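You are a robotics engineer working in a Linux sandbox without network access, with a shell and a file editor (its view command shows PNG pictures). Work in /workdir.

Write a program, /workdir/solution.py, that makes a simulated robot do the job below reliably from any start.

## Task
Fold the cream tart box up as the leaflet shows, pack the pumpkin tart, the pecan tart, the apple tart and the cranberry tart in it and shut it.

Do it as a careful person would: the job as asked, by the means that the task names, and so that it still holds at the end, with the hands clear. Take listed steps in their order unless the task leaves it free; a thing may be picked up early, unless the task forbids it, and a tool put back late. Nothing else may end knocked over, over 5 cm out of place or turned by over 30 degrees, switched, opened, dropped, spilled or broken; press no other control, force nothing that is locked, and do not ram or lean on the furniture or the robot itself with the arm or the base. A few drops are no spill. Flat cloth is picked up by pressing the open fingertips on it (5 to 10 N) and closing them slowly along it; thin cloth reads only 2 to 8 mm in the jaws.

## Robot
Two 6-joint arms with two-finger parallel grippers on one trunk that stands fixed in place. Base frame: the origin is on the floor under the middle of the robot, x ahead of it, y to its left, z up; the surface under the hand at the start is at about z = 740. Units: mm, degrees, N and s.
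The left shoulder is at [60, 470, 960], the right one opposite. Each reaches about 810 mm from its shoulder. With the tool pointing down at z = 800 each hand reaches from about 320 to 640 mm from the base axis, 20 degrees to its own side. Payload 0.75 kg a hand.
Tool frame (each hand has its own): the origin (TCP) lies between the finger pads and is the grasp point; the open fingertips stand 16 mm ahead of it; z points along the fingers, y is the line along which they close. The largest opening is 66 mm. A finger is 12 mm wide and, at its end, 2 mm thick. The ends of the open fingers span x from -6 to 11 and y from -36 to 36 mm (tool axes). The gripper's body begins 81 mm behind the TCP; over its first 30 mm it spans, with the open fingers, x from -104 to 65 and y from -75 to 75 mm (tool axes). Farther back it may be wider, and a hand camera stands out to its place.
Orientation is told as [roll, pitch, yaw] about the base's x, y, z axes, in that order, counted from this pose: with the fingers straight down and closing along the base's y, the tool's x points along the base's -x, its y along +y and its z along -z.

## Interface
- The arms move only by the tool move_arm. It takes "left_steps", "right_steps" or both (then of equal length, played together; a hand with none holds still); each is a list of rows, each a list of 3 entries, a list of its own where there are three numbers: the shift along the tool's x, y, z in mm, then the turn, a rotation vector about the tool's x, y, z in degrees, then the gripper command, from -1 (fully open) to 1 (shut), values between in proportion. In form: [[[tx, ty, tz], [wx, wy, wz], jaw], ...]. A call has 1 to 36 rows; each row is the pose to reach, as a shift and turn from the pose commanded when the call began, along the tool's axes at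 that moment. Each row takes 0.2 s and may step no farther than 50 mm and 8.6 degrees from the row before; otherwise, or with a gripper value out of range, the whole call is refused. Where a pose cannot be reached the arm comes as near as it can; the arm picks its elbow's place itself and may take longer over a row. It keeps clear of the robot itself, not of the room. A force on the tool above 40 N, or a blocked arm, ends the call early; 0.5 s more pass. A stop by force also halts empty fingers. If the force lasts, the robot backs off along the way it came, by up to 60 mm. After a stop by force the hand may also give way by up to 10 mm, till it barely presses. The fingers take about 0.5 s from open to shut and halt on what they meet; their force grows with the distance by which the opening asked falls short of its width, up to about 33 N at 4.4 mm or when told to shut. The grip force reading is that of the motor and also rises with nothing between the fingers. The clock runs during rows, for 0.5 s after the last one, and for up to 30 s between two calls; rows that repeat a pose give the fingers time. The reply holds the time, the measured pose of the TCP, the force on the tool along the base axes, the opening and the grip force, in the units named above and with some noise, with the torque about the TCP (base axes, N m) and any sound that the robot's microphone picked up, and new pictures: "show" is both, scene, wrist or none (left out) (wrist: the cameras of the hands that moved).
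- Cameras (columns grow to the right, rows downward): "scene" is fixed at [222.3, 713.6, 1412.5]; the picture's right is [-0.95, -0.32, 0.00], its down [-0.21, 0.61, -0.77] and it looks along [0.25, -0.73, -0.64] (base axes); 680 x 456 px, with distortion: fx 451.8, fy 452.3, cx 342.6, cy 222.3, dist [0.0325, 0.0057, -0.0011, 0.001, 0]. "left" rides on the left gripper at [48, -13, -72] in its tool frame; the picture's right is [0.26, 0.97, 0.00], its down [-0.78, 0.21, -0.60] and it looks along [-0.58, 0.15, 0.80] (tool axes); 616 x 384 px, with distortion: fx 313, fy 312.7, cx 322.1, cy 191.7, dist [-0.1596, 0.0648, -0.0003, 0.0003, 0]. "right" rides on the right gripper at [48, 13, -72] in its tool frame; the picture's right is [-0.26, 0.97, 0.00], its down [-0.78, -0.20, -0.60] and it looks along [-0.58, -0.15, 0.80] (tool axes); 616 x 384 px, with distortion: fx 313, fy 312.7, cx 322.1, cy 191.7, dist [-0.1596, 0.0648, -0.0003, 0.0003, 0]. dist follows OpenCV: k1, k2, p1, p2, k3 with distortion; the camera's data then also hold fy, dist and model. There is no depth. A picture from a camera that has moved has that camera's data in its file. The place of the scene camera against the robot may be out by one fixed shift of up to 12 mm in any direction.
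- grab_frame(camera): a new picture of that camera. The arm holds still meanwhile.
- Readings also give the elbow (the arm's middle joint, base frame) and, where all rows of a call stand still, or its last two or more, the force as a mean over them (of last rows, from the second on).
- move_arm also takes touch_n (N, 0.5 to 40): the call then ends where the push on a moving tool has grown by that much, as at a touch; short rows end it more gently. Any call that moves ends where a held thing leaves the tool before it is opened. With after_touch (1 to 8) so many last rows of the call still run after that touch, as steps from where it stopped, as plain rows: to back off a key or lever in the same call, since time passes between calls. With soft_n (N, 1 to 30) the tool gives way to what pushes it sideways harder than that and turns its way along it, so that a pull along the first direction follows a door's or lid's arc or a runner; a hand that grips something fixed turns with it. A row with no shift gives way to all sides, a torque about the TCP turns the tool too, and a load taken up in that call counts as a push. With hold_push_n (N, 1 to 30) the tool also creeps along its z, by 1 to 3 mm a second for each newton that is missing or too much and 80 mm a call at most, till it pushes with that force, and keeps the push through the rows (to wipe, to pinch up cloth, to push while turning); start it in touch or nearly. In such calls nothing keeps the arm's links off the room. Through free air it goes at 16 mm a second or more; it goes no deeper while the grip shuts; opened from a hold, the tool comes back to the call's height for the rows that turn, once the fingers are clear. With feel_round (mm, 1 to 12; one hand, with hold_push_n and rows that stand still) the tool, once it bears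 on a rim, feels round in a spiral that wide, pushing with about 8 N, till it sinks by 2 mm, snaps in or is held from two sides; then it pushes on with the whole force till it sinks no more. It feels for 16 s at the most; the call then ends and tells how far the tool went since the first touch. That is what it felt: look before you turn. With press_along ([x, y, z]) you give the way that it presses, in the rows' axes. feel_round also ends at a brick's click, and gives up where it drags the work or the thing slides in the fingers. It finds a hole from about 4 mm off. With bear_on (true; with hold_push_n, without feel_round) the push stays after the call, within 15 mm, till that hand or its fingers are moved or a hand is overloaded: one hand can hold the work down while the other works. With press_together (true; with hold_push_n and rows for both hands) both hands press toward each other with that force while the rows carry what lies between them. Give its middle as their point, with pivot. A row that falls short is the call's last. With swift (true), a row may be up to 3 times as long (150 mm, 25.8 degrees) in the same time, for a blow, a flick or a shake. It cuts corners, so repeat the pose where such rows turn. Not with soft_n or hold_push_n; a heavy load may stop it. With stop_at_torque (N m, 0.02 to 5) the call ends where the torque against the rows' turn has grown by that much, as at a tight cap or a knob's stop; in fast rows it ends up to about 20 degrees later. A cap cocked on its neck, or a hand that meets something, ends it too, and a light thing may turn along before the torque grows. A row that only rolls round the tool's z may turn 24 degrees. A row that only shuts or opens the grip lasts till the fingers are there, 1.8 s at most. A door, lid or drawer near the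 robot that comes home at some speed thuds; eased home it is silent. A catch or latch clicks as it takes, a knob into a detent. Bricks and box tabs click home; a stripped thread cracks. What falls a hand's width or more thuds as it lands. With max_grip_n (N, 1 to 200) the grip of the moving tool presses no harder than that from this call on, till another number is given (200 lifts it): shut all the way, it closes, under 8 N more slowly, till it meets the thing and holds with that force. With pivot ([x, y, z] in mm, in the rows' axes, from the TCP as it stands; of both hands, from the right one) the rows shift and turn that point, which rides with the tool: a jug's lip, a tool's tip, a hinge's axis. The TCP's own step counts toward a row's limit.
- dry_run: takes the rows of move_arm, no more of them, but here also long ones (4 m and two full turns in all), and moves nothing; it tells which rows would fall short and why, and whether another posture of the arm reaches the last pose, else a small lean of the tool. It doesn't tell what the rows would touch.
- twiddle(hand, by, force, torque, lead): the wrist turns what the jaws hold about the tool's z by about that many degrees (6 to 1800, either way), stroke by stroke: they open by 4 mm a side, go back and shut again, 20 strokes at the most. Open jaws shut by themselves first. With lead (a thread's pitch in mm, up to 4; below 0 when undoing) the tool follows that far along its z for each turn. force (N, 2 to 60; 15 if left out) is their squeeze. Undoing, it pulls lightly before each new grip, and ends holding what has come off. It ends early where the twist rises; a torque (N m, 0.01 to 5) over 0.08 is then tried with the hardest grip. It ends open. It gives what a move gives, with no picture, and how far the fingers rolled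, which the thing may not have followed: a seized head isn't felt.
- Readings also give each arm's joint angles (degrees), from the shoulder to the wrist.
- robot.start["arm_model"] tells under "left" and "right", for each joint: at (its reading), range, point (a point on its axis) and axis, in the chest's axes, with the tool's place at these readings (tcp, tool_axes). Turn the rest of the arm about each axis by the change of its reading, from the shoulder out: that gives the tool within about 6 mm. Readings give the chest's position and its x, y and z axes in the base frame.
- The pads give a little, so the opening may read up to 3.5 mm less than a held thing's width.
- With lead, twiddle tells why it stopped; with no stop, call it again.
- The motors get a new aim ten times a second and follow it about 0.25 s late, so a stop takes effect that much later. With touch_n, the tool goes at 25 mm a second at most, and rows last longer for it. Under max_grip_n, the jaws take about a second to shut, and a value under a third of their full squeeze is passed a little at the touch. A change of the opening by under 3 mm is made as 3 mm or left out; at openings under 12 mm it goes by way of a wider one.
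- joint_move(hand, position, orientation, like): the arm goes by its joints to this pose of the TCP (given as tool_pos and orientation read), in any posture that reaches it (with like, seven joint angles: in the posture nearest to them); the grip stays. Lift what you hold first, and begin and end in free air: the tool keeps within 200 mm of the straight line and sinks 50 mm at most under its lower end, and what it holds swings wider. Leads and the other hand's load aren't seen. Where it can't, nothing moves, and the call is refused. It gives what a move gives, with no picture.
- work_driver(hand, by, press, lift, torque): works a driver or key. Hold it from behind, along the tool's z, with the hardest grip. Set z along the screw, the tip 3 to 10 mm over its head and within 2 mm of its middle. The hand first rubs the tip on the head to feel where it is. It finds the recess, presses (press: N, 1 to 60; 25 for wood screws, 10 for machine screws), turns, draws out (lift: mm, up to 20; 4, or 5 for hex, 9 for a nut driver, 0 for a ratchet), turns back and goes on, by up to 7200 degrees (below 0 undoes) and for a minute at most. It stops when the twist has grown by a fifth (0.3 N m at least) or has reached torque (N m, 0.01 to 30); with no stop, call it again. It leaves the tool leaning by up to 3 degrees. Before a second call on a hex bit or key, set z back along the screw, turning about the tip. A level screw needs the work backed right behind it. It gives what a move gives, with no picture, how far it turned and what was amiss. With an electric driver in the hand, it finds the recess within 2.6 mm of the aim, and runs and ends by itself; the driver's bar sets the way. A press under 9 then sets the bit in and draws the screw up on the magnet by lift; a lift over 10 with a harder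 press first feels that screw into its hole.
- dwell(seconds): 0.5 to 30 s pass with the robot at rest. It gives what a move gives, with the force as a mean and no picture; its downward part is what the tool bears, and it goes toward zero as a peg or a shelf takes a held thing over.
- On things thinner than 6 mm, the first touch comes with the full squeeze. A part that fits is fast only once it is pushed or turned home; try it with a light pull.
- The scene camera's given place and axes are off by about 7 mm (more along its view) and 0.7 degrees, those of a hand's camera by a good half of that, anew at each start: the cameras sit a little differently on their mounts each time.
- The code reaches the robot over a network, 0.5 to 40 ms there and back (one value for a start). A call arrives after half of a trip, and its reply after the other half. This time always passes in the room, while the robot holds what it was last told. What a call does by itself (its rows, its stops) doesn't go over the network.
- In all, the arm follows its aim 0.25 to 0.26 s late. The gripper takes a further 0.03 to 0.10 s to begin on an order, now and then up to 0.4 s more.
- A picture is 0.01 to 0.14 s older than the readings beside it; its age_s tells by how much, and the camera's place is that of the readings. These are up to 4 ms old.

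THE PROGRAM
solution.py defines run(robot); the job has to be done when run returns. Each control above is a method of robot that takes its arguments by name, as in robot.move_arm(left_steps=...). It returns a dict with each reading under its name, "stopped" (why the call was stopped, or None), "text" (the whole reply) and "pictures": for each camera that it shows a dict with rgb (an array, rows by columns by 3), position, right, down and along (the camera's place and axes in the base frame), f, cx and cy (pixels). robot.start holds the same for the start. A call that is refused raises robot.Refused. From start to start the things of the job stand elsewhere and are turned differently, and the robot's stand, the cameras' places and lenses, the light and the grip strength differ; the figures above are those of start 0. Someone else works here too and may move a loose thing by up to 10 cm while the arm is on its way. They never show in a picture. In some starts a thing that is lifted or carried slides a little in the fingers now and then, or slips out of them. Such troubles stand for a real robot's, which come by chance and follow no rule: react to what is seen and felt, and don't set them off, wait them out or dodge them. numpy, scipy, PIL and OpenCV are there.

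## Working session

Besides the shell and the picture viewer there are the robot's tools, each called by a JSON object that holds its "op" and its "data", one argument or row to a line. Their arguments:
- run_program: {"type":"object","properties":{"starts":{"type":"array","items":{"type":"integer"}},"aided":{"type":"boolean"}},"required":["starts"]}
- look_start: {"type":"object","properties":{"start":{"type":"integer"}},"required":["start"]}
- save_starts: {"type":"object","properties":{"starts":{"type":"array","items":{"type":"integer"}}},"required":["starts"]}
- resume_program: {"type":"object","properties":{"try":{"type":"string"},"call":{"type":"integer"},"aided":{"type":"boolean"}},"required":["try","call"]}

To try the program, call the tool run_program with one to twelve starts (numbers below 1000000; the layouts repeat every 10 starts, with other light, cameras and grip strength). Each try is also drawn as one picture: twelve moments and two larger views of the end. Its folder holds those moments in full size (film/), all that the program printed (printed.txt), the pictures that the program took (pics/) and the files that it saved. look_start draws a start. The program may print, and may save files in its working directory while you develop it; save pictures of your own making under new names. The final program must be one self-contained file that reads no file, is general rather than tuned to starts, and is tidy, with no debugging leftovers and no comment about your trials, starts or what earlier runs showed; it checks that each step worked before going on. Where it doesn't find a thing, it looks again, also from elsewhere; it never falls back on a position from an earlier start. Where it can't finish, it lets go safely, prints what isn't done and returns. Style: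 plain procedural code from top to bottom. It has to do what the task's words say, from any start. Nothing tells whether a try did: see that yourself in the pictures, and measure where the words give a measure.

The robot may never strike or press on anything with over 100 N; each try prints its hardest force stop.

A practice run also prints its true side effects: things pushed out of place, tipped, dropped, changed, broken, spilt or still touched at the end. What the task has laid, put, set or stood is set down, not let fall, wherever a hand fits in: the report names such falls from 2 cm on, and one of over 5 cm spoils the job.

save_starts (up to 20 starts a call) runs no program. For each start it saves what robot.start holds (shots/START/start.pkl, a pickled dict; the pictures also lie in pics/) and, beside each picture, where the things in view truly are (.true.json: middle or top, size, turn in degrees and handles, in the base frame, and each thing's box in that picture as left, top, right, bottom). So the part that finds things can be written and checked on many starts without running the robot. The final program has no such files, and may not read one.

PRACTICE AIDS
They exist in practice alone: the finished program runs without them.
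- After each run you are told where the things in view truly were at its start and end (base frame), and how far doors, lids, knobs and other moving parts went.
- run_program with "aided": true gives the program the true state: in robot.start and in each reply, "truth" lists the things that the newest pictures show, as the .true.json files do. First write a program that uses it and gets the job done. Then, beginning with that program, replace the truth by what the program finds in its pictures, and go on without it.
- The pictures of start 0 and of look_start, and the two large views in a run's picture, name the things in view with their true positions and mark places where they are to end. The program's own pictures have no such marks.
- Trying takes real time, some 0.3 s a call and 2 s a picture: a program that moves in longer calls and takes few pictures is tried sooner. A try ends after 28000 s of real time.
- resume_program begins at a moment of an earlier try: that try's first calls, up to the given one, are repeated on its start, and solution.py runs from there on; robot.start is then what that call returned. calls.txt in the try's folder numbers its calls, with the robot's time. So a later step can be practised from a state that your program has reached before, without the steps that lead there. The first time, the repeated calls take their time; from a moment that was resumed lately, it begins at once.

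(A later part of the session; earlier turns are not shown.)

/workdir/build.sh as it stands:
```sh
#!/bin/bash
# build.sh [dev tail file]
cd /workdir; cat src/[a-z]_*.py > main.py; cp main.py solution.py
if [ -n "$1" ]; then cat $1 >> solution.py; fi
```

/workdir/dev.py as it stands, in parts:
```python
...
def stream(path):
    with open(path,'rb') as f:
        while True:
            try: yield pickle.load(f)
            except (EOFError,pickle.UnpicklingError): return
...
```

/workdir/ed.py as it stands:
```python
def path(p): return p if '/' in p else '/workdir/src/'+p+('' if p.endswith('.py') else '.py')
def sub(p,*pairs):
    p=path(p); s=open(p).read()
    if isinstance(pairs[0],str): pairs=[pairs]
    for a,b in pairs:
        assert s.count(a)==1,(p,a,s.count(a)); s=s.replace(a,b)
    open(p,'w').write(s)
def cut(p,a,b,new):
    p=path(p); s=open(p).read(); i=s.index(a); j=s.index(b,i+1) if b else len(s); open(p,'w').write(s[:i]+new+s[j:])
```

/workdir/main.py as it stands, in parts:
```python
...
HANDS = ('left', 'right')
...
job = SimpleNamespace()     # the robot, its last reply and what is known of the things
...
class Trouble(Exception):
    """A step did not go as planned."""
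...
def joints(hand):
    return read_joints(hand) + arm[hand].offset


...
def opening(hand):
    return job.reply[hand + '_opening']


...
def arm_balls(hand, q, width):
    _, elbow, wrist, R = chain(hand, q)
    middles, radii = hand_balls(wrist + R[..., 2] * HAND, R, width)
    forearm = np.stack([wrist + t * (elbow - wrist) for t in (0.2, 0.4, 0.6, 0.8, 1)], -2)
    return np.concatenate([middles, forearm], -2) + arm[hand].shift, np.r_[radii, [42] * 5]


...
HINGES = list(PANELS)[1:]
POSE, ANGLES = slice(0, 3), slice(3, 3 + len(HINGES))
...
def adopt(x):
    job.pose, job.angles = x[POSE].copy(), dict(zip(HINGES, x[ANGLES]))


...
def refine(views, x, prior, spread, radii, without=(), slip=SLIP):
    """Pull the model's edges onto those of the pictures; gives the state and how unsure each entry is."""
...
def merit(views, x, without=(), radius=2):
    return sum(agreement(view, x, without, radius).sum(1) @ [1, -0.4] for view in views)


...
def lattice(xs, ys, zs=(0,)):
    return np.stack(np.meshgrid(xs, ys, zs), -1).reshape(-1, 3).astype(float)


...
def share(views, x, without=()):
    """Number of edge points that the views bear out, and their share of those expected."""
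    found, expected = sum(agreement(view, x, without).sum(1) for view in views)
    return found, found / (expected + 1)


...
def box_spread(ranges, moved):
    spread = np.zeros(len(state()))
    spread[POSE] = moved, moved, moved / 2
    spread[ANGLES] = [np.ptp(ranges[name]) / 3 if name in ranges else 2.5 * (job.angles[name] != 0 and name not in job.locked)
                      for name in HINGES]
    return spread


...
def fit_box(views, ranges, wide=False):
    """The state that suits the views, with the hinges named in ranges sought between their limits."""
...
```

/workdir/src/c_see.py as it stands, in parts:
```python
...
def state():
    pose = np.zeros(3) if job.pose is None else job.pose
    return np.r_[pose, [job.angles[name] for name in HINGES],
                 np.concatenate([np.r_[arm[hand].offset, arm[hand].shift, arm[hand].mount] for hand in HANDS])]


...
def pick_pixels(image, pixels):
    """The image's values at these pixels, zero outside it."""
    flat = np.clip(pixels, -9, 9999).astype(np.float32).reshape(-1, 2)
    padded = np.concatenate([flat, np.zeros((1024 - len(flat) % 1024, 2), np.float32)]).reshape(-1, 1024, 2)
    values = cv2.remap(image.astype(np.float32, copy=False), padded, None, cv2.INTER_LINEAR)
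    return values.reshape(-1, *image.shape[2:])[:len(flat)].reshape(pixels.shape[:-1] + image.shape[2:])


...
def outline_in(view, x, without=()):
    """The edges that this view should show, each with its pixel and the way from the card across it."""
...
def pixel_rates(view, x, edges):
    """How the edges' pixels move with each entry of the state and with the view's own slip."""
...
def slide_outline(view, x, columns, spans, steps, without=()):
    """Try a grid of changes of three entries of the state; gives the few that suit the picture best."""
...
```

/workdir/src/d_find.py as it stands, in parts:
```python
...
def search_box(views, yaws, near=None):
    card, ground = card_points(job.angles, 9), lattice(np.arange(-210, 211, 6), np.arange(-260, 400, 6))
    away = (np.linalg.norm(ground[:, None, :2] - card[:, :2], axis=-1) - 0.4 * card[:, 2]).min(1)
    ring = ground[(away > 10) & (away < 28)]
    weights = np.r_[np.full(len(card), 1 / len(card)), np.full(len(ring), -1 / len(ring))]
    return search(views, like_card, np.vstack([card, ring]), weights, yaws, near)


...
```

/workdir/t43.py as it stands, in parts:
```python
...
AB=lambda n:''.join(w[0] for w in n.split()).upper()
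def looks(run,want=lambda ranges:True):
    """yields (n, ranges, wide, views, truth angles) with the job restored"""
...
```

```bash
cd /workdir; for s in 40 42 44 45 46 47 56 41; do echo == $s; sed -n '/^20 /,$p' runs/089_start$s/out.txt | grep -v ' tips ' | cut -c1-170; done; sed -n '/^def outline_in/,/^def seek/p' src/c_see.py
```

```text
== 40
20 shut the lid n 839 t 1388
   hand right cost 0.0 clear 18 posture 0 n 839
      hold [-2.8 -1.1  0.1] BW 87 L 23 n 875
      hold [-1.8 -3.1  0.1] BW 90 L 92 LF 88 n 956
   look 3 [378.7 -53.2  -5.5] err [-0.6 -0.9 -0.5] BW 89/88 L 92/92 LF 85/87 LBE 85/90! RBE 86/90! n 976
DONE clicks 2
calls 977 robot s 1487.3 real s 2784 cpu 242 14:36:42
== 42
20 shut the lid n 922 t 1497
   hand right cost 0.0 clear 18 posture 0 n 922
      hold [ 0.5 -2.1  0.3] BW 85 L 26 n 958
      hold [ 0.4 -4.1  0.3] BW 89 L 93 LF 87 n 1039
   look 3 [378.4 -53.3  -5.7] err [-1.6  0.8 -0.4] BW 90/88 L 92/93 LF 72/87! RLW 83/88! n 1060
DONE clicks 2
calls 1061 robot s 1594.1 real s 3000 cpu 274 14:36:59
== 44
20 shut the lid n 855 t 1407
   hand right cost 0.0 clear 18 posture 0 n 855
      hold [-3.1 -0.5 -0.1] BW 85 L 26 n 891
      hold [-2.1 -2.5 -1.1] BW 90 L 92 LF 88 n 972
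   look 2 [378.2 -50.6   6.3] err [0.9 0.2 0.8] BW 90/87 L 91/92 LF 86/88 RLW 84/88! n 990
DONE clicks 2
calls 991 robot s 1501.4 real s 2760 cpu 271 14:36:58
== 45
20 shut the lid n 996 t 1620
   hand right cost 0.0 clear 18 posture 0 n 996
      hold [-0.5 -0.8  0.1] IW 97 BW 88 L 22 n 1034
      hold [ 0.5 -3.8 -0.9] BW 90 L 92 LF 88 RBE 91 n 1115
   look 4 [379.4  22.6  17.9] err [-1.3  0.4  0.3] BW 89/88 L 91/92 LF 86/88 RBE 86/91! n 1139
DONE clicks 2
calls 1140 robot s 1729.2 real s 3459 cpu 264 14:37:00
== 46
20 shut the lid n 984 t 1581
   hand right cost 0.0 clear 18 posture 0 n 984
      hold [-1.7 -2.5 -0.3] BW 87 L 23 n 1022
      hold [-1.7 -4.5 -0.3] BW 89 L 93 LF 87 RLW 88 n 1103
   look failed
   look failed
GIVING UP the box is not where or as it should be
calls 1150 robot s 1730.8 real s 3437 cpu 331 14:36:27
== 47
20 shut the lid n 916 t 1477
   hand right cost 2.0 clear 18 posture 1 n 916
      hold [ 2.7 -2.1  1. ] BW 85 L 25 n 953
      hold [ 2.7 -5.1  0. ] BW 90 L 92 LF 88 n 1034
   look 4 [375.9 -33.9 -17.9] err [-0.1  0.4  0.1] BW 89/88 L 92/92 LF 74/88! n 1059
DONE clicks 2
calls 1060 robot s 1583.2 real s 2932 cpu 267 14:36:26
== 56
20 shut the lid n 910 t 1458
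   hand right cost 0.0 clear 18 posture 0 n 910
      hold [-1.9 -2.4 -0. ] BW 86 L 24 n 948
      hold [-0.9 -3.4 -1. ] WT 91 IW 88 BW 90 L 92 LF 89 n 1029
   look 2 [387.2  -5.4  19.1] err [0.4 0.3 0.3] BW 90/88 L 91/92 LF 86/88 LBE 86/89 n 1046
DONE clicks 2
calls 1047 robot s 1550.3 real s 2903 cpu 265 14:36:46
== 41
20 shut the lid n 841 t 1374
   hand right cost 2.0 clear 18 posture 1 n 841
      hold [ 1.1 -1.9  0.1] BW 86 L 25 n 878
      hold [-19.1 -70.5   0.1] WT 81 IW 98 BW 60 L 34 LF 81 LBE 88 n 959
   look failed
   look failed
GIVING UP the box is not where or as it should be
calls 1012 robot s 1544.0 real s 2825 cpu 277 14:37:02
def outline_in(view, x, without=()):
    """The edges that this view should show, each with its pixel and the way from the card across it."""
    camera, (Q, origin) = camera_pose(view, x), frame(x[POSE])
    R, t = (np.array(part) for part in zip(*folded(dict(zip(HINGES, x[ANGLES]))).values()))
    R, t, k = Q @ R, origin + t @ Q.T, EDGES.panel
    points, along = t[k] + np.einsum('nij,nj->ni', R[k], EDGES.point), np.einsum('nij,nj->ni', R[k], EDGES.along)
    normal, sight = R[k, :, 2], unit(camera[0] - points)
    out, facing = np.cross(along, normal), (normal * sight).sum(1)
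    across = unit(np.cross(along, sight)) * np.sign(facing)[:, None]
    fine = np.abs(facing) > 0.15
    fine &= ~EDGES.crease | (facing * (R[PARENTS[k], :, 2] * sight).sum(1) < -0.03)
    fine &= ~CARRIES[k][:, [HINGES.index(name) for name in without]].any(1)
    points = points + CARD * np.where(EDGES.crease[:, None], across, normal * np.sign(facing)[:, None])
    fine &= in_sight(view, camera, points, job.packed)
    k, points, across, out, sight = k[fine], points[fine], across[fine], out[fine], sight[fine]
    hidden, backed = np.zeros((2, len(k)), bool)
    for j, panel in enumerate(PANELS.values()):
        eye, rays = (camera[0] - t[j]) @ R[j], (points + 2 * across - camera[0]) @ R[j]
        reach = -eye[2] / (rays[:, 2] + 1e-9)
        hit = eye + rays * reach[:, None]
        inward = unit(np.cross(Z, np.roll(panel.outline, -1, 0) - panel.outline))
        depth = (hit @ inward.T - (panel.outline * inward).sum(1)).min(1)
        gap = (1 - reach) * np.linalg.norm(rays, axis=1)
        hidden |= (depth > -1.5) & (gap > 1) & (reach > 0) & (k != j)
        backed |= (depth > 0) & (gap <= 1) & (k != j)
    pixels = project(view, camera, points)
    crisp = ~backed | (~EDGES.crease[fine] & ((out * sight).sum(1) > 0.3))
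    ground = points - sight * ((points[:, 2] - TABLE) / np.maximum(sight[:, 2], 0.05))[:, None]
    crisp &= (table_depth(ground) > 0) & (distance(ground, job.fixed) > 0)
    edges = dict(panel=k, points=points, pixels=pixels, crisp=crisp, way=unit(project(view, camera, points + 0.1 * across) - pixels))
    tangent = unit(project(view, camera, points + 0.1 * along[fine]) - pixels)
    edges['way'] = unit(edges['way'] - tangent * (edges['way'] * tangent).sum(1, keepdims=True))
    return SimpleNamespace(camera=camera, R=R, t=t, **{name: value[~hidden] for name, value in edges.items()})


def seek_edges(view, edges, radius):
```

```bash
cd /workdir; python t43.py 089_start46 1112
```

```text
1110 {'back wall': (10, 93), 'lid': (10, 98), 'lid flap': (60, 100)} False 5 {'back wall': 88, 'lid': 92, 'lid flap': 86}
BW 80/88 L 101/93 LF 86/87 merit 91.28518302690232
true merit 92.10941844457751 BW 88 L 93 LF 87
```

View /workdir/v/a.png

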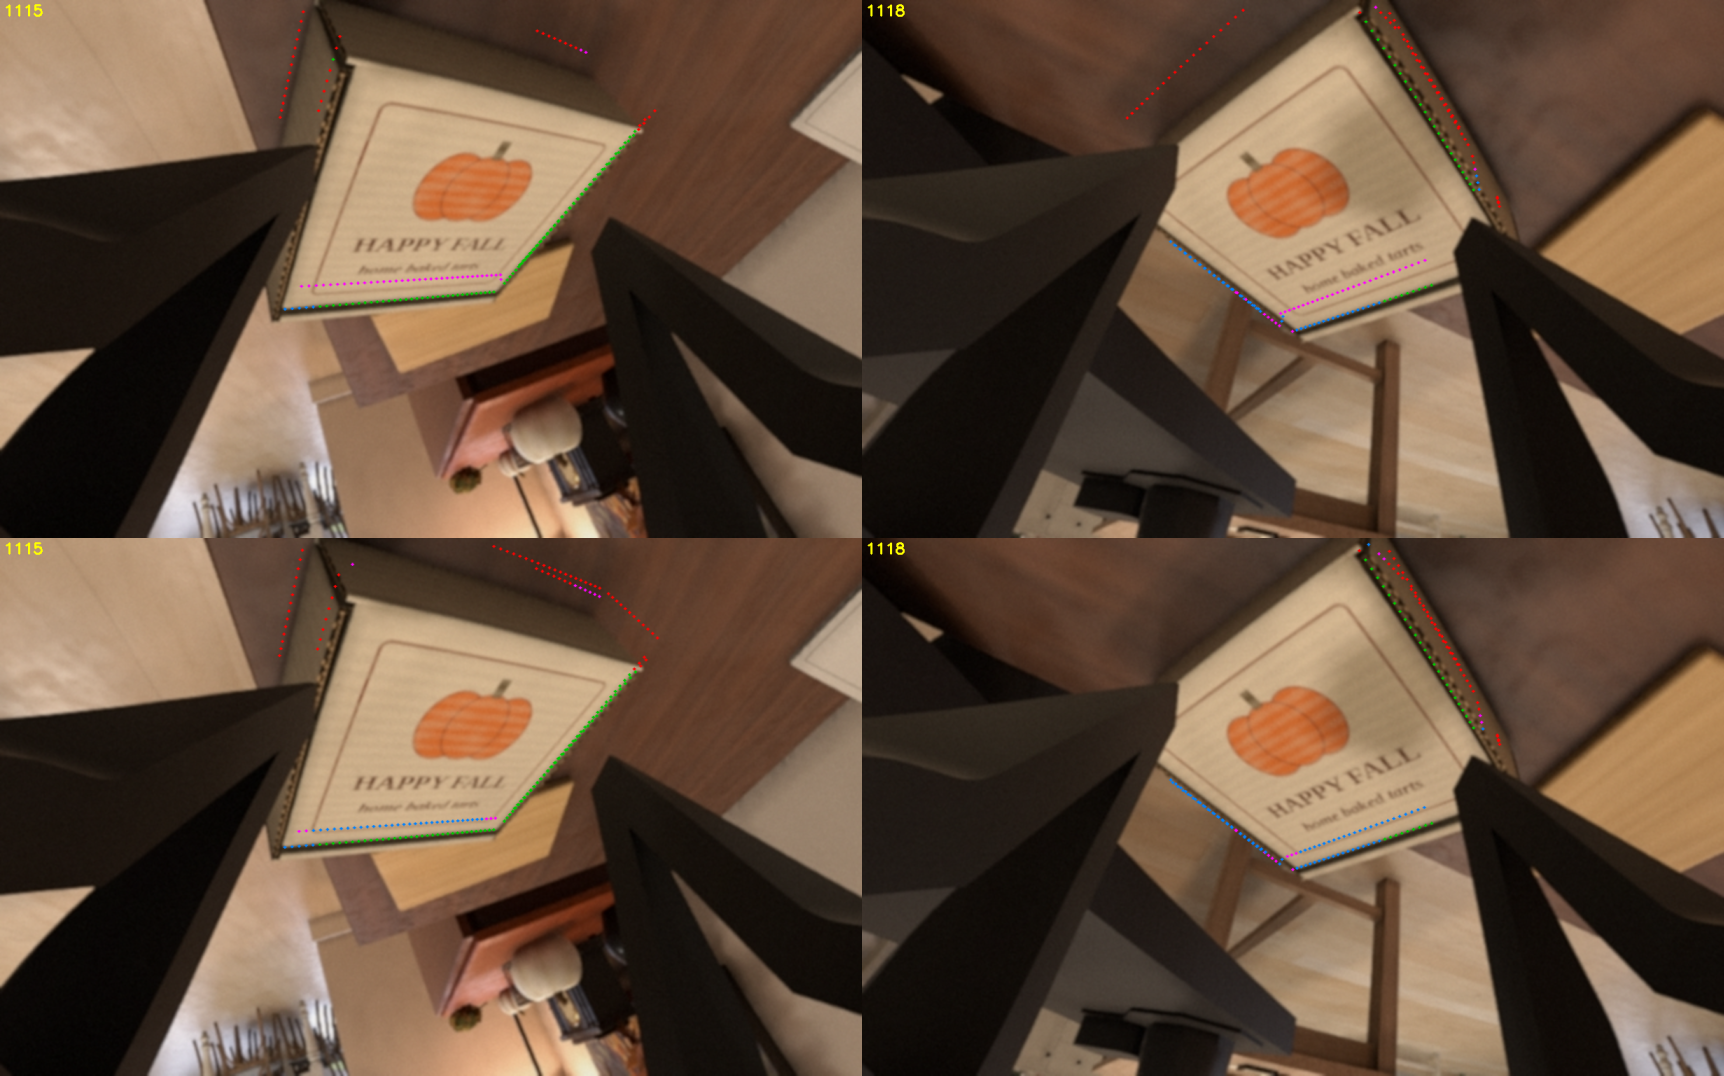

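```bash
cd /workdir; python t43.py 089_start41 995; sed -n '/^def seek_edges/,/^def /p;/^def search_box/,/^def /p' src/c_see.py src/d_find.py
```

```text
989 {'back wall': (10, 93), 'lid': (10, 98), 'lid flap': (60, 100)} True 5 {'back wall': 23, 'lid': 11, 'lid flap': 68}
BW 31/34 L 50/20 LF 62/65 merit -52.409724466693596
true merit -44.157591594606636 BW 34 L 20 LF 65
def seek_edges(view, edges, radius):
    """How far across each edge the picture steps from light to dark, and how clearly (0 to 1)."""
    s = np.arange(-radius - 1, radius + 1.01, 0.25)
    pixels = edges.pixels[:, None] + edges.way[:, None] * s[:, None]
    side = edges.way[:, None, ::-1] * [1.5, -1.5]
    tone = sum(pick_pixels(view.tone, pixels + k * side) for k in (-1, 0, 1))
    step = (tone[:, :-8] - tone[:, 8:]) / (tone.max(1, keepdims=True) + 30)
    step = np.where(edges.crisp[:, None], step, 2 * np.abs(step)) * (pick_pixels(view.free, pixels)[:, 4:-4] > 0.99)
    peak = np.zeros_like(step)
    peak[:, 1:-1] = step[:, 1:-1] * (step[:, 1:-1] >= step[:, :-2]) * (step[:, 1:-1] > step[:, 2:])
    best = (np.minimum(peak, 0.2 + 0.3 * peak) * (1 - 0.5 * (s[4:-4] / radius) ** 2)).argmax(1)
    return s[4:-4][best], np.clip((peak[np.arange(len(best)), best] - 0.05) / 0.12, 0, 1)


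def pixel_rates(view, x, edges):
def search_box(views, yaws, near=None):
    card, ground = card_points(job.angles, 9), lattice(np.arange(-210, 211, 6), np.arange(-260, 400, 6))
    away = (np.linalg.norm(ground[:, None, :2] - card[:, :2], axis=-1) - 0.4 * card[:, 2]).min(1)
    ring = ground[(away > 10) & (away < 28)]
    weights = np.r_[np.full(len(card), 1 / len(card)), np.full(len(ring), -1 / len(ring))]
    return search(views, like_card, np.vstack([card, ring]), weights, yaws, near)


def search_leaflet(views):
```

View /workdir/v/a.png

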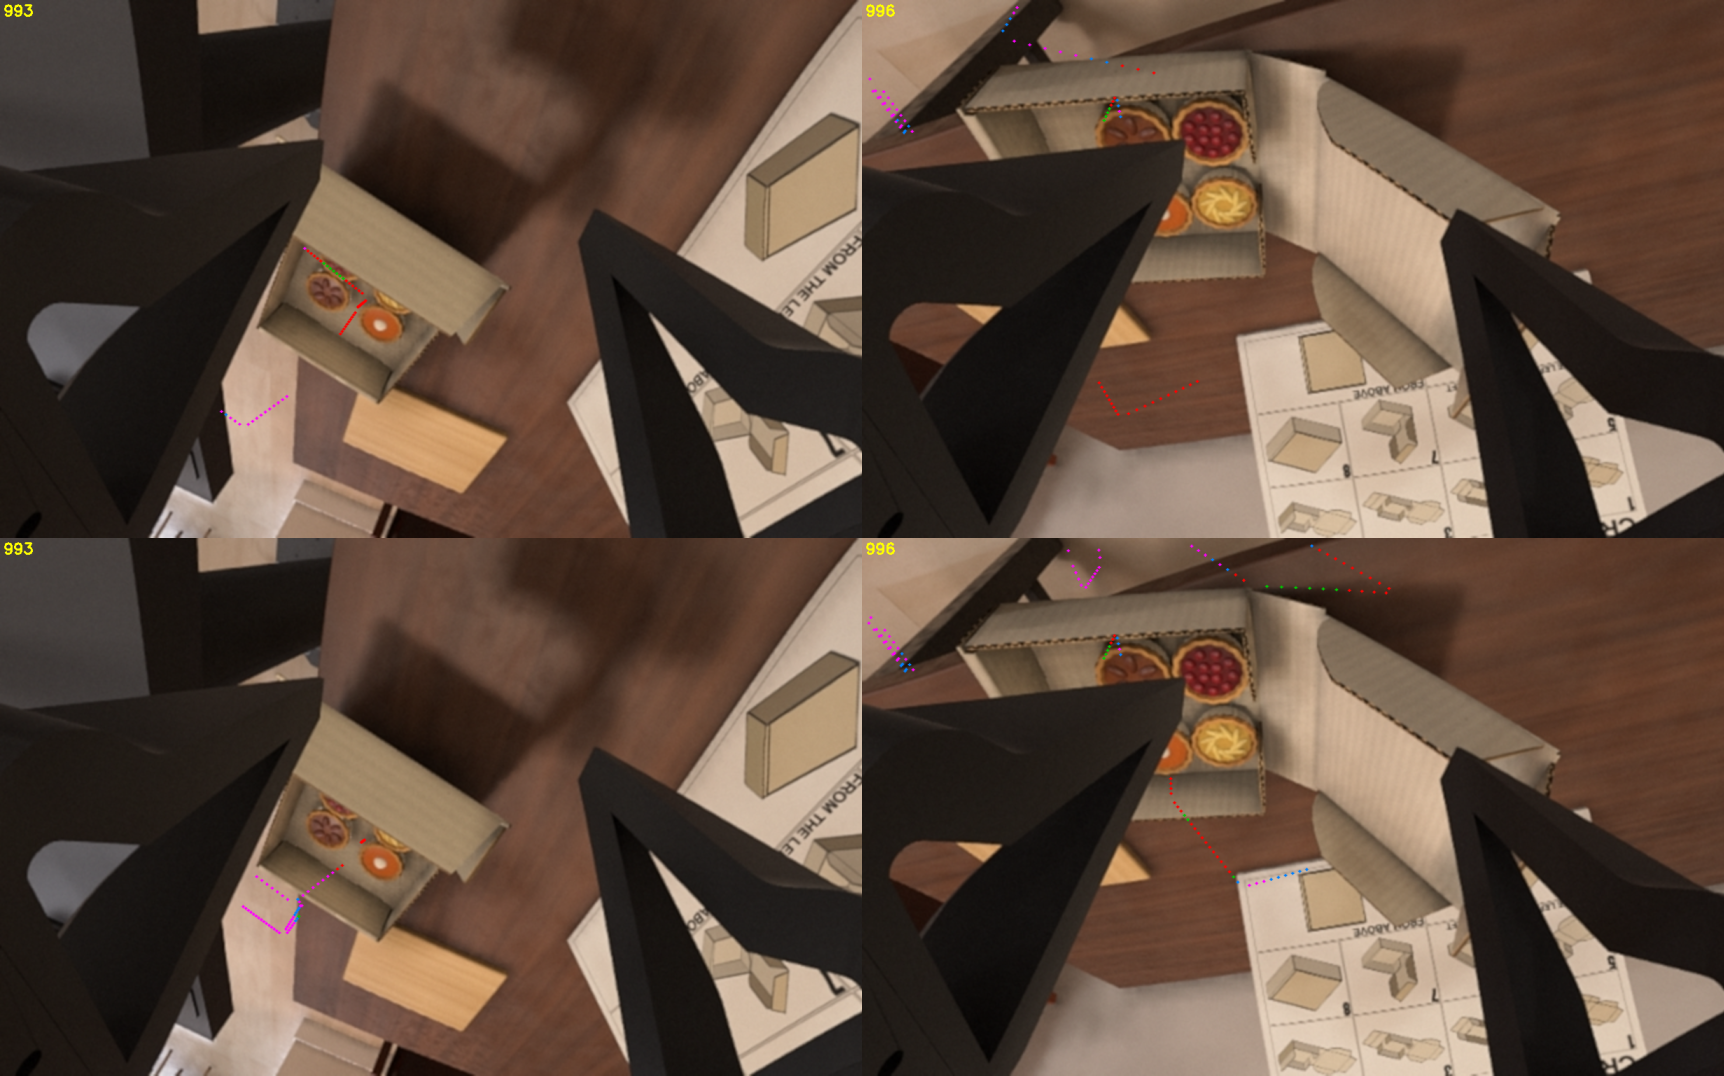

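```bash
cd /workdir; sed -n '/^def like_card/,/^def search_box/p' src/d_find.py;  sed -n '/^def slide_outline/,$p' src/c_see.py; cat > v/q.py <<'E'
import sys; sys.path.insert(0,'/workdir')
from t43 import *
for n,ranges,wide,V,A in looks('runs/089_start41',lambda r:'lid' in r):
    if n==989:
        print(job.pose,V[-1].d['things']['cream tart box'])
        for k in (2,3,5):
            print(k,search_box(V[:k],job.pose[2]+np.arange(-44,45,4),state()))
E
python v/q.py
```

```text
def like_card(c):
    return np.clip((c[..., 2] - 0.55) / 0.2, -1, 1) * not_robot(c)


def like_board(c):
    tests = (c[..., 1] - 0.35, 2 * (c[..., 1] - c[..., 2] - 0.03), 2 * (c[..., 0] - c[..., 1] + 0.22))
    return np.clip(np.min(tests, 0) / 0.08, -1, 1) * not_robot(c)


def like_table(c):
    wood = (np.abs(c[..., 1] + 0.1) < 0.5) & (np.abs(c[..., 0] - c[..., 1]) < 0.09) & (np.abs(c[..., 2] - c[..., 1]) < 0.12)
    return np.where(wood, 1.0, -1.0) * not_robot(c)


def plan_view(views, likeness, height, behind=()):
    """What the views show at this height above the table: for each cell, from -1 (unlike) to 1 (like)."""
    points, total, count = at_height(GRID, height), 0, 0
    for view in views:
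        camera = camera_pose(view, state())
        value = pick_pixels(likeness(colours(view)), project(view, camera, points)) * in_sight(view, camera, points, behind)
        total, count = total + value, count + np.abs(value)
    return (total / (count + 0.5)).astype(np.float32)


def search(views, likeness, points, weights, yaws, near=None, keep_off=()):
    """Places (x, y, yaw) where weighted points of a thing suit the views best, with their scores."""
    level = np.round(points[:, 2] / 20).astype(int)
    layers = {k: plan_view(views, likeness, points[level == k, 2].mean()) for k in set(level)}
    scores = np.zeros((len(yaws),) + GRID.shape[:2], np.float32)
    for score, yaw in zip(scores, yaws):
        cells = np.round((points @ turn(Z, yaw).T)[:, :2] / CELL).astype(int)
        for k, layer in layers.items():
            corner = np.minimum(cells[level == k].min(0), 0)
            kernel = np.zeros(np.maximum(cells[level == k].max(0), 0) - corner + 1, np.float32)
            np.add.at(kernel, tuple((cells[level == k] - corner).T), weights[level == k] / np.abs(weights).sum())
            score += cv2.filter2D(layer, -1, kernel, anchor=(int(-corner[1]), int(-corner[0])), borderType=cv2.BORDER_CONSTANT)
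    if near is not None:
        scores[:, np.linalg.norm(GRID - near[:2], axis=-1) > 180] = -1
    scores[:, distance(at_height(GRID, 0), keep_off) < 0] = -1
    found = []
    for _ in range(3):
        k, i, j = np.unravel_index(scores.argmax(), scores.shape)
        found.append((np.r_[GRID[i, j], yaws[k]], scores[k, i, j]))
        scores[max(k - 3, 0):k + 4, max(i - 4, 0):i + 5, max(j - 4, 0):j + 5] = -1
    return found


def lattice(xs, ys, zs=(0,)):
    return np.stack(np.meshgrid(xs, ys, zs), -1).reshape(-1, 3).astype(float)


def card_points(angles, spacing):
    """Points all over the card, in the box's frame."""
    flat, points = lattice(np.arange(-126, 127, spacing), np.arange(-183, 328, spacing)), []
    for (R, t), panel in zip(folded(angles).values(), PANELS.values()):
        inward = np.cross(Z, np.roll(panel.outline, -1, 0) - panel.outline)
        points.append(t + flat[(flat @ inward.T >= (panel.outline * inward).sum(1)).all(1)] @ R.T)
    return np.vstack(points)


def search_box(views, yaws, near=None):
def slide_outline(view, x, columns, spans, steps, without=()):
    """Try a grid of changes of three entries of the state; gives the few that suit the picture best."""
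    edges = outline_in(view, x, without)
    rates = pixel_rates(view, x, edges)[edges.crisp][::2][:, :, columns]
    pixels, way = edges.pixels[edges.crisp][::2], edges.way[edges.crisp][::2]
    tone = cv2.GaussianBlur(np.log(view.tone + 10), (0, 0), 2)
    slope = np.dstack(np.gradient(tone)[::-1]) * view.free[..., None]
    slope /= np.maximum(np.linalg.norm(slope, axis=2, keepdims=True), 0.06)
    grid = np.array(list(itertools.product(*[np.arange(-a, a + 1e-6, b) for a, b in zip(spans, steps)])))
    slopes = pick_pixels(slope, pixels + np.einsum('nij,gj->gni', rates, grid))
    score, best = (np.maximum(-(slopes * way).sum(-1), 0) ** 3).sum(1), []
    for _ in range(3):
        best.append(grid[score.argmax()])
        score[(np.abs(grid - best[-1]) <= 2.5 * np.array(steps)).all(1)] = -1
    return best
[376.9 -25.8 -19.1] {'name': 'cream tart box', 'centre': [354.0, -84.0, 741.0], 'size': [163.0, 163.0, 3.0], 'yaw': -15.0, 'tilt': 0, 'foot_top_z': [740.0, 743.0]}
2 [(array([450. ,  50. , -47.1]), np.float32(0.15059091)), (array([210. , -34. , -63.1]), np.float32(0.13881505)), (array([ 408. , -154. ,    8.9]), np.float32(0.13289271))]
3 [(array([360. , 146. ,  20.9]), np.float32(0.15682122)), (array([210. , -22. , -63.1]), np.float32(0.15616572)), (array([372. ,  80. ,  12.9]), np.float32(0.14989854))]
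5 [(array([ 264. , -160. ,  -31.1]), np.float32(0.15192892)), (array([ 282. , -160. ,  -47.1]), np.float32(0.14607479)), (array([ 252. , -154. ,  -55.1]), np.float32(0.12377109))]
```

```bash
cd /workdir; cat > v/q.py <<'E'
import sys,glob; sys.path.insert(0,'/workdir')
import dev,re
for r in sorted(glob.glob('runs/08[89]*')):
    line=[]; 
    for d in dev.stream(r+'/log.pkl'):
        kw=d.get('kw',{}); h='left' if 'left_steps' in kw else 'right' if 'right_steps' in kw else None
        if d['tag']=='s10' and h and kw.get('max_grip_n') not in (None,200): line.append('%.1f'%d['r'][h+'_opening']+'*'*('click' in d['r']['text']))
        if d['tag']=='look' and line and d.get('things') and d['call']!='mark':
            print(r[9:],' '.join(line[:14]),'->',*[round(d['things']['cream tart box '+n]['now']) for n in ('front wall','wall top','inner wall')]); line=[]
E
python v/q.py; grep -h "Trying" runs/08[4-9]*/out.txt | sort | uniq -c | sort -rn
```

```text
start30 9.2 11.6 14.0 11.2 9.6 9.2 8.4 10.0 8.4 10.4 8.8* -> 90 80 99
start31 14.3 11.7 13.9 11.3 9.3 8.9* -> 90 80 99
start32 9.2 11.6 14.0 11.6 8.4 8.8* -> 90 79 100
start33 9.2 11.6 13.9 9.9 8.2 9.2 8.2 9.9 8.2 10.2 8.6 10.6 8.9 9.2 -> 51 50 67
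start33 9.2 11.6 13.9 10.9 8.2 9.2 8.2 9.6 8.6 9.9 8.6 10.2 8.9 9.2 -> 90 79 100
start34 12.2 11.9 14.3 11.5 10.1 9.1 8.8 10.5 8.8* -> 90 80 99
start35 15.0 12.2 13.8 11.3 10.3 9.0 8.5 10.6 8.7* -> 90 80 98
start36 38.3 9.0 10.7 12.8 9.9 8.4 8.7 8.4 10.1 8.4 10.4 8.7 10.7 8.7 -> 49 35 72
start36 8.7 11.3 13.9 9.6 8.1 9.0 8.4 9.6 8.4 9.9 8.7 9.9 8.7 8.7 -> 49 35 72
start36 9.0 11.6 13.9 9.6 8.1 9.0 8.4 9.9 8.4 9.9 8.7 9.9 8.7 9.0 -> 49 35 72
start36 0.0 0.0 0.0 0.0 0.0 0.0 0.0 0.0 0.0 0.0 0.0 0.0 0.0 0.0 -> 43 35 72
start37 11.5 11.9 14.0 11.2 10.4 9.4* -> 90 80 100
start38 10.0 11.6 13.0 10.3 8.4 8.4 8.6 10.7 8.6 10.7 9.3 10.9 9.7 9.7 -> 50 26 74
start38 9.2 12.0 14.1 10.1 8.2 8.7 8.4 10.7 8.5 10.9 8.6 10.9 9.1 9.1 -> 50 27 75
start38 9.0 11.4 13.5 9.5 8.2 8.8 8.2 10.0 8.2 10.3 8.6 10.4 8.7 8.8 -> 50 26 76
start38 9.1 11.9 14.3 9.7 8.1 8.8 8.4 10.4 8.2 10.4 8.6 10.4 8.7 8.9 -> 50 26 76
start39 9.0 10.7 12.5 9.8 8.2 9.0 8.3 9.8 8.5 10.1 8.6 10.2 9.0 9.0 -> 50 49 68
start39 9.0 11.4 13.8 9.6 8.3 9.0* -> 90 78 101
start40 9.0 11.4 13.8 10.5 8.4 9.0* -> 90 77 102
start41 9.2 11.9 14.0 11.0 8.3 8.8* -> 90 77 102
start42 8.8 11.1 12.6 9.5 8.3 9.0 8.5 9.8 8.5 9.9 8.8 10.4 9.0 9.0 -> 90 74 105
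start42 9.0 11.1 13.4 9.7 8.3* -> 90 80 100
start43 9.0 11.5 13.7 9.7 8.6 9.4 8.6 9.7 8.6 10.4 8.6 10.4 9.0 9.0 -> 90 74 105
start43 9.4 11.5 14.0 9.7 8.6* -> 90 80 99
start44 9.0 11.5 13.3 9.6 8.4 9.0* -> 90 80 99
start45 8.8 11.2 13.6 9.4 8.0 8.8 8.4 10.1 8.4 10.1 8.8 10.1 8.8 8.8 -> 90 74 105
start45 9.1 11.5 13.6 9.4 8.4 9.1* -> 90 78 101
start46 9.0 11.5 13.8 10.2 8.2 9.0 8.5 10.0 8.5 10.5 8.8 10.5 9.0 9.0 -> 90 77 102
start47 9.2 11.6 13.9 10.2 8.2 8.9* -> 90 77 102
start48 11.5 12.2 14.4 11.2 10.2 9.0 8.6 10.6 8.6 10.9 9.0 10.6 9.0 9.3 -> 90 77 102
start48 9.3 12.2 15.0 12.2 8.6 9.3 8.6 10.2 8.6 10.6 9.0 10.6 9.0 9.3 -> 90 77 102
start48 9.3 12.2 14.4 11.5 8.6 9.3 8.3 10.2 8.6 10.2 9.0 10.2 9.0 9.3 -> 90 77 102
start48 9.3 11.8 14.4 11.8 8.3 9.3 8.3 9.9 8.6 10.2 9.0 10.2 9.0 9.0 -> 90 77 102
start56 9.0 12.0 14.5 9.9 8.5* -> 90 80 100
start58 9.0 11.7 14.1 9.9 8.1 9.0 8.1 9.9 8.4 10.1 8.6 10.1 8.8 8.8 -> 52 40 71
start58 9.0 11.7 13.9 9.7 8.4 9.0 8.1 9.9 8.1 9.9 8.6 10.1 8.8 8.8 -> 52 40 71
start58 9.2 12.1 14.5 9.9 8.4 8.8 8.4 10.3 8.4 10.6 8.6 10.8 8.8 9.2 -> 52 40 71
     12 Trying to pack the pumpkin tart: the pumpkin tart is not where it was.
      7 Trying to shut the lid: the lid jams.
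      5 Trying to pack the apple tart: the apple tart is not where it was.
      2 Trying to fold the lid flap: the box is not where it was.
      1 Trying to shut the lid: the left arm was stopped: stopped in row 5 (right hand): the force on the tool passed its limit at 48 N (the readings are from after the stop); the commanded pose is now the measured one.
      1 Trying to shut the lid: the left arm was stopped: stopped in row 4 (right hand): the force on the tool passed its limit at 50 N (the readings are from after the stop); the commanded pose is now the measured one.
      1 Trying to roll the inner wall in and lock it: the box is not where it was.
      1 Trying to lift the right side: the left arm was stopped: stopped in row 12 (left hand): the force on the tool passed its limit at 40 N (the readings are from after the stop); the commanded pose is now the measured one.
      1 Trying to lift the inner wall: the left arm was stopped: stopped in row 15 (left hand): the force on the tool passed its limit at 40 N (the readings are from after the stop); the commanded pose is now the measured one.
      1 Trying to fold the left lid wing: the box is not where it was.
      1 Trying to fold the front wall: the box is not where it was.
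      1 Trying to fold the front wall: it found no way there; nothing moved.
      1 Trying to fold the back wall: the left arm was stopped: stopped in row 6 (left hand): the force on the tool passed its limit at 40 N (the readings are from after the stop); the commanded pose is now the measured one.
```

```bash
cd /workdir; cp -r src v/src_089; cat > v/e1.py <<'E'
import sys; sys.path.insert(0,'/workdir')
from ed import sub,cut
# ---- vision
cut('c_see','def slide_outline(',None,'') if False else None
s=open('src/c_see.py').read(); i=s.index('def slide_outline(')
s=s[:i]+'''def slide_outline(views, x, columns, spans, steps, without=()):
    """Try a grid of changes of three entries of the state; gives the few that suit the pictures best, with their scores."""
    grid = np.array(list(itertools.product(*[np.arange(-a, a + 1e-6, b) for a, b in zip(spans, steps)])))
    score, best = np.zeros(len(grid)), []
    for view in views:
        edges = outline_in(view, x, without)
        used = np.flatnonzero(edges.crisp)[::2]
        if len(used):
            shifts = np.einsum('nij,gj->gni', pixel_rates(view, x, edges)[used][:, :, columns], grid)
            score += (np.maximum(-(pick_pixels(view.slope, edges.pixels[used] + shifts) * edges.way[used]).sum(-1), 0) ** 3).sum(1)
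    for _ in range(3):
        best.append((score.max(), grid[score.argmax()]))
        score[(np.abs(grid - best[-1][1]) <= 2.5 * np.array(steps)).all(1)] = -1
    return best
'''
open('src/c_see.py','w').write(s)
E
python v/e1.py; sed -n '/^def make_view/,/^def camera_pose/p' src/c_see.py; sed -n '/^def pick_pixels/,/^def /p' src/c_see.py;  grep -n slide_outline src/*.py; cat ed.py
```

```text
def make_view(camera, picture):
    """A picture with what is needed to compare it with the model. The jaws are open in all of them."""
    U, _, V = np.linalg.svd(np.column_stack([picture['right'], picture['down'], picture['along']]))
    view = SimpleNamespace(camera=camera, lens=picture, rgb=picture['rgb'].astype(np.float32), slip=np.zeros(6),
                           place=np.array(picture['position'], float), axes=U @ V)
    view.tone = cv2.GaussianBlur(view.rgb[..., 1], (0, 0), 0.7)
    fingers = np.zeros(view.tone.shape, np.uint8)
    for outline in FINGER_OUTLINES.get(camera, ()):
        cv2.fillPoly(fingers, [np.array(outline)], 1)
    view.free = cv2.dilate(fingers, np.ones((17, 17))) == 0
    balls = [arm_balls(hand, joints(hand), opening(hand)) for hand in HANDS if hand != camera]
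    view.balls = [np.concatenate(part) for part in zip(*balls)]
    if camera in HANDS:
        view.read = read_joints(camera)
        p, R = forward(camera, view.read)
        view.place, view.axes = (view.place - p) @ R, R.T @ view.axes
    return view


def photo(camera):
    return make_view(camera, job.robot.grab_frame(camera=camera)['pictures'][camera])


# One vector holds all that is fitted: the box's place, its hinges, and for each arm the joints'
# zero errors, the shoulder's shift and the camera's shift and turn on its mount.
HINGES = list(PANELS)[1:]
POSE, ANGLES = slice(0, 3), slice(3, 3 + len(HINGES))
FIXES = {hand: slice(ANGLES.stop + 15 * k, ANGLES.stop + 15 * (k + 1)) for k, hand in enumerate(HANDS)}


def state():
    pose = np.zeros(3) if job.pose is None else job.pose
    return np.r_[pose, [job.angles[name] for name in HINGES],
                 np.concatenate([np.r_[arm[hand].offset, arm[hand].shift, arm[hand].mount] for hand in HANDS])]


def adopt(x):
    job.pose, job.angles = x[POSE].copy(), dict(zip(HINGES, x[ANGLES]))


def camera_pose(view, x):
def pick_pixels(image, pixels):
    """The image's values at these pixels, zero outside it."""
    flat = np.clip(pixels, -9, 9999).astype(np.float32).reshape(-1, 2)
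    padded = np.concatenate([flat, np.zeros((1024 - len(flat) % 1024, 2), np.float32)]).reshape(-1, 1024, 2)
    values = cv2.remap(image.astype(np.float32, copy=False), padded, None, cv2.INTER_LINEAR)
    return values.reshape(-1, *image.shape[2:])[:len(flat)].reshape(pixels.shape[:-1] + image.shape[2:])


def in_sight(view, camera, points, blocks=()):
src/c_see.py:249:def slide_outline(views, x, columns, spans, steps, without=()):
src/d_find.py:215:    for guess in slide_outline(view, x, [-3, -2, -1], spans, (0.7, 0.7, 2)):
src/d_find.py:315:        guesses = slide_outline(view, start, [0, 1, 2], (20, 20, 9), (2, 2, 1.5), ranges)
def path(p): return p if '/' in p else '/workdir/src/'+p+('' if p.endswith('.py') else '.py')
def sub(p,*pairs):
    p=path(p); s=open(p).read()
    if isinstance(pairs[0],str): pairs=[pairs]
    for a,b in pairs:
        assert s.count(a)==1,(p,a,s.count(a)); s=s.replace(a,b)
    open(p,'w').write(s)
def cut(p,a,b,new):
    p=path(p); s=open(p).read(); i=s.index(a); j=s.index(b,i+1) if b else len(s); open(p,'w').write(s[:i]+new+s[j:])
```

```bash
cd /workdir; cat > v/e1.py <<'E'
import sys; sys.path.insert(0,'/workdir')
from ed import sub,cut
sub('c_see','''    balls = [arm_balls(hand, joints(hand), opening(hand)) for hand in HANDS if hand != camera]
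''','''    slope = np.dstack(np.gradient(cv2.GaussianBlur(np.log(view.tone + 10), (0, 0), 2))[::-1]) * view.free[..., None]
    view.slope = slope / np.maximum(np.linalg.norm(slope, axis=2, keepdims=True), 0.06)
    balls = [arm_balls(hand, joints(hand), opening(hand)) for hand in HANDS if hand != camera]
''')
sub('d_find','for guess in slide_outline(view, x, [-3, -2, -1]','for _, guess in slide_outline([view], x, [-3, -2, -1]')
cut('d_find','def place_box(','def fit_box(','''def settle_box(views, start, ranges):
    """The best fit of the box's place near this state, by the panels whose hinges are known, with its merit."""
    fits = []
    for view in views:
        view.slip = np.zeros(6)
    view = max(views, key=lambda v: outline_in(v, start, ranges).crisp.sum())
    for _, guess in [(0, np.zeros(3))] + slide_outline([view], start, [0, 1, 2], (20, 20, 9), (2, 2, 1.5), ranges):
        x = np.r_[start[POSE] + guess, start[3:]]
        x, _ = refine(views, x, x, box_spread({}, 15), (6, 4, 3), ranges)
        fits.append((merit(views, x, ranges), x))
    return max(fits, key=lambda fit: fit[0])


def place_box(views, prior, ranges, wide):
    """Fit the box's place; if wide and it is not about where it was, seek it by its colour and by its edges."""
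    fits = [settle_box(views, prior, ranges)]
    if wide and share(views, fits[0][1], ranges)[1] < 0.6:
        slid = []
        for start in prior[POSE] + lattice(np.arange(-90, 91, 45), np.arange(-90, 91, 45), np.arange(-36, 37, 18)):
            score, guess = slide_outline(views, np.r_[start, prior[3:]], [0, 1, 2], (22.5, 22.5, 9), (4.5, 4.5, 3), ranges)[0]
            slid.append((start + guess, score))
        for pose, _ in search_box(views, prior[2] + np.arange(-44, 45, 4), prior) + sorted(slid, key=lambda s: -s[1])[:4]:
            fits.append(settle_box(views, np.r_[pose, prior[3:]], ranges))
    return max(fits, key=lambda fit: fit[0])[1]


''')
cut('d_find','''        shown = all(found[k]''','''    raise Trouble('the box is not where or as it should be')''','''        shown = (found >= 0.45 * expected - 2).all() and unsure[ANGLES].max() < 10 and np.abs(x - state())[ANGLES].max() < 25
        part = found.sum() / (expected.sum() + 1)
        if found.sum() > 80 and part > (0.65 if len(views) < 5 else 0.52) and (shown or len(views) > 3) and unsure[:2].max() < 1:
            adopt(x)
            return views
        wide = wide or part < 0.5
        if len(views) == 5:
            break
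''')
E
python v/e1.py; ./build.sh; cat > v/q.py <<'E'
import sys; sys.path.insert(0,'/workdir')
from t43 import *
for run,N in (('089_start41',(966,989)),('089_start46',(1110,1127)),('089_start58',(829,))):
  for n,ranges,wide,V,A in looks('runs/'+run,lambda r:bool(r)):
    if n in N:
        for k in range(2,len(V)+1):
            t=time.time(); x,u=fit_box(V[:k],ranges,True); print(run,n,k,x[POSE],V[-1].d['things']['cream tart box']['centre'][:2],V[-1].d['things']['cream tart box']['yaw'],*[f'{AB(h)} {x[ANGLES][HINGES.index(h)]:.0f}/{A[h]:.0f}' for h in ranges],'share %.0f %.2f'%share(V[:k],x),'%.1fs'%(time.time()-t))
E
python v/q.py
```

```text
089_start41 966 2 [352.4 -86.9 -15.7] [354.0, -84.0] -15.0 BW 53/34 L 19/20 LF 86/65 share 143 0.49 4.6s
089_start41 966 3 [352.7 -87.4 -15.5] [354.0, -84.0] -15.0 BW 31/34 L 28/20 LF 85/65 share 306 0.61 5.8s
089_start41 966 4 [352.7 -87.1 -15.7] [354.0, -84.0] -15.0 BW 33/34 L 23/20 LF 60/65 share 462 0.66 7.5s
089_start41 966 5 [352.8 -87.2 -15.5] [354.0, -84.0] -15.0 BW 32/34 L 26/20 LF 70/65 share 530 0.67 9.2s
089_start41 989 2 [352.9 -88.1 -15.4] [354.0, -84.0] -15.0 BW 35/34 L 18/20 LF 64/65 share 300 0.83 5.2s
089_start41 989 3 [352.4 -87.5 -15.2] [354.0, -84.0] -15.0 BW 37/34 L 15/20 LF 65/65 share 409 0.83 6.8s
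089_start41 989 4 [352.2 -87.6 -15.3] [354.0, -84.0] -15.0 BW 36/34 L 16/20 LF 64/65 share 468 0.83 8.8s
089_start41 989 5 [352.1 -87.8 -15.3] [354.0, -84.0] -15.0 BW 36/34 L 17/20 LF 64/65 share 522 0.83 10.7s
089_start46 1110 2 [379.    8.1  22.2] [384.0, -6.0] 23.0 BW 72/88 L 108/93 LF 86/87 share 198 0.66 0.9s
089_start46 1110 3 [379.6   8.3  22.4] [384.0, -6.0] 23.0 BW 73/88 L 108/93 LF 86/87 share 234 0.61 1.3s
089_start46 1110 4 [376.8   6.7  22.2] [384.0, -6.0] 23.0 BW 88/88 L 93/93 LF 86/87 share 328 0.56 1.7s
089_start46 1110 5 [377.    6.5  22.1] [384.0, -6.0] 23.0 BW 80/88 L 101/93 LF 86/87 share 323 0.56 2.1s
089_start46 1127 2 [378.2   5.8  22.4] [384.0, -6.0] 23.0 BW 51/88 L 38/93 LF 87/87 share 115 0.31 5.9s
089_start46 1127 3 [378.6   5.2  22.5] [384.0, -6.0] 23.0 BW 26/88 L 87/93 LF 83/87 share 147 0.28 7.4s
089_start46 1127 4 [377.8   4.8  22.3] [384.0, -6.0] 23.0 BW 28/88 L 40/93 LF 69/87 share 235 0.28 8.8s
089_start46 1127 5 [377.6   5.5  22.2] [384.0, -6.0] 23.0 BW 25/88 L 42/93 LF 71/87 share 300 0.29 11.1s
089_start58 829 2 [379.5  66.3   5.5] [376.0, 69.0] 5.0 FW 75/52 WT 60/40 IW 2/71 LS 90/90 RS 89/90 LFE 88/89 RFE 90/89 share 365 0.73 2.8s
089_start58 829 3 [379.4  66.5   5.4] [376.0, 69.0] 5.0 FW 73/52 WT 45/40 IW -18/71 LS 90/90 RS 89/90 LFE 90/89 RFE 89/89 share 518 0.72 3.5s
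089_start58 829 4 [379.3  66.8   5.4] [376.0, 69.0] 5.0 FW 69/52 WT 49/40 IW -21/71 LS 90/90 RS 89/90 LFE 92/89 RFE 89/89 share 685 0.70 4.9s
```

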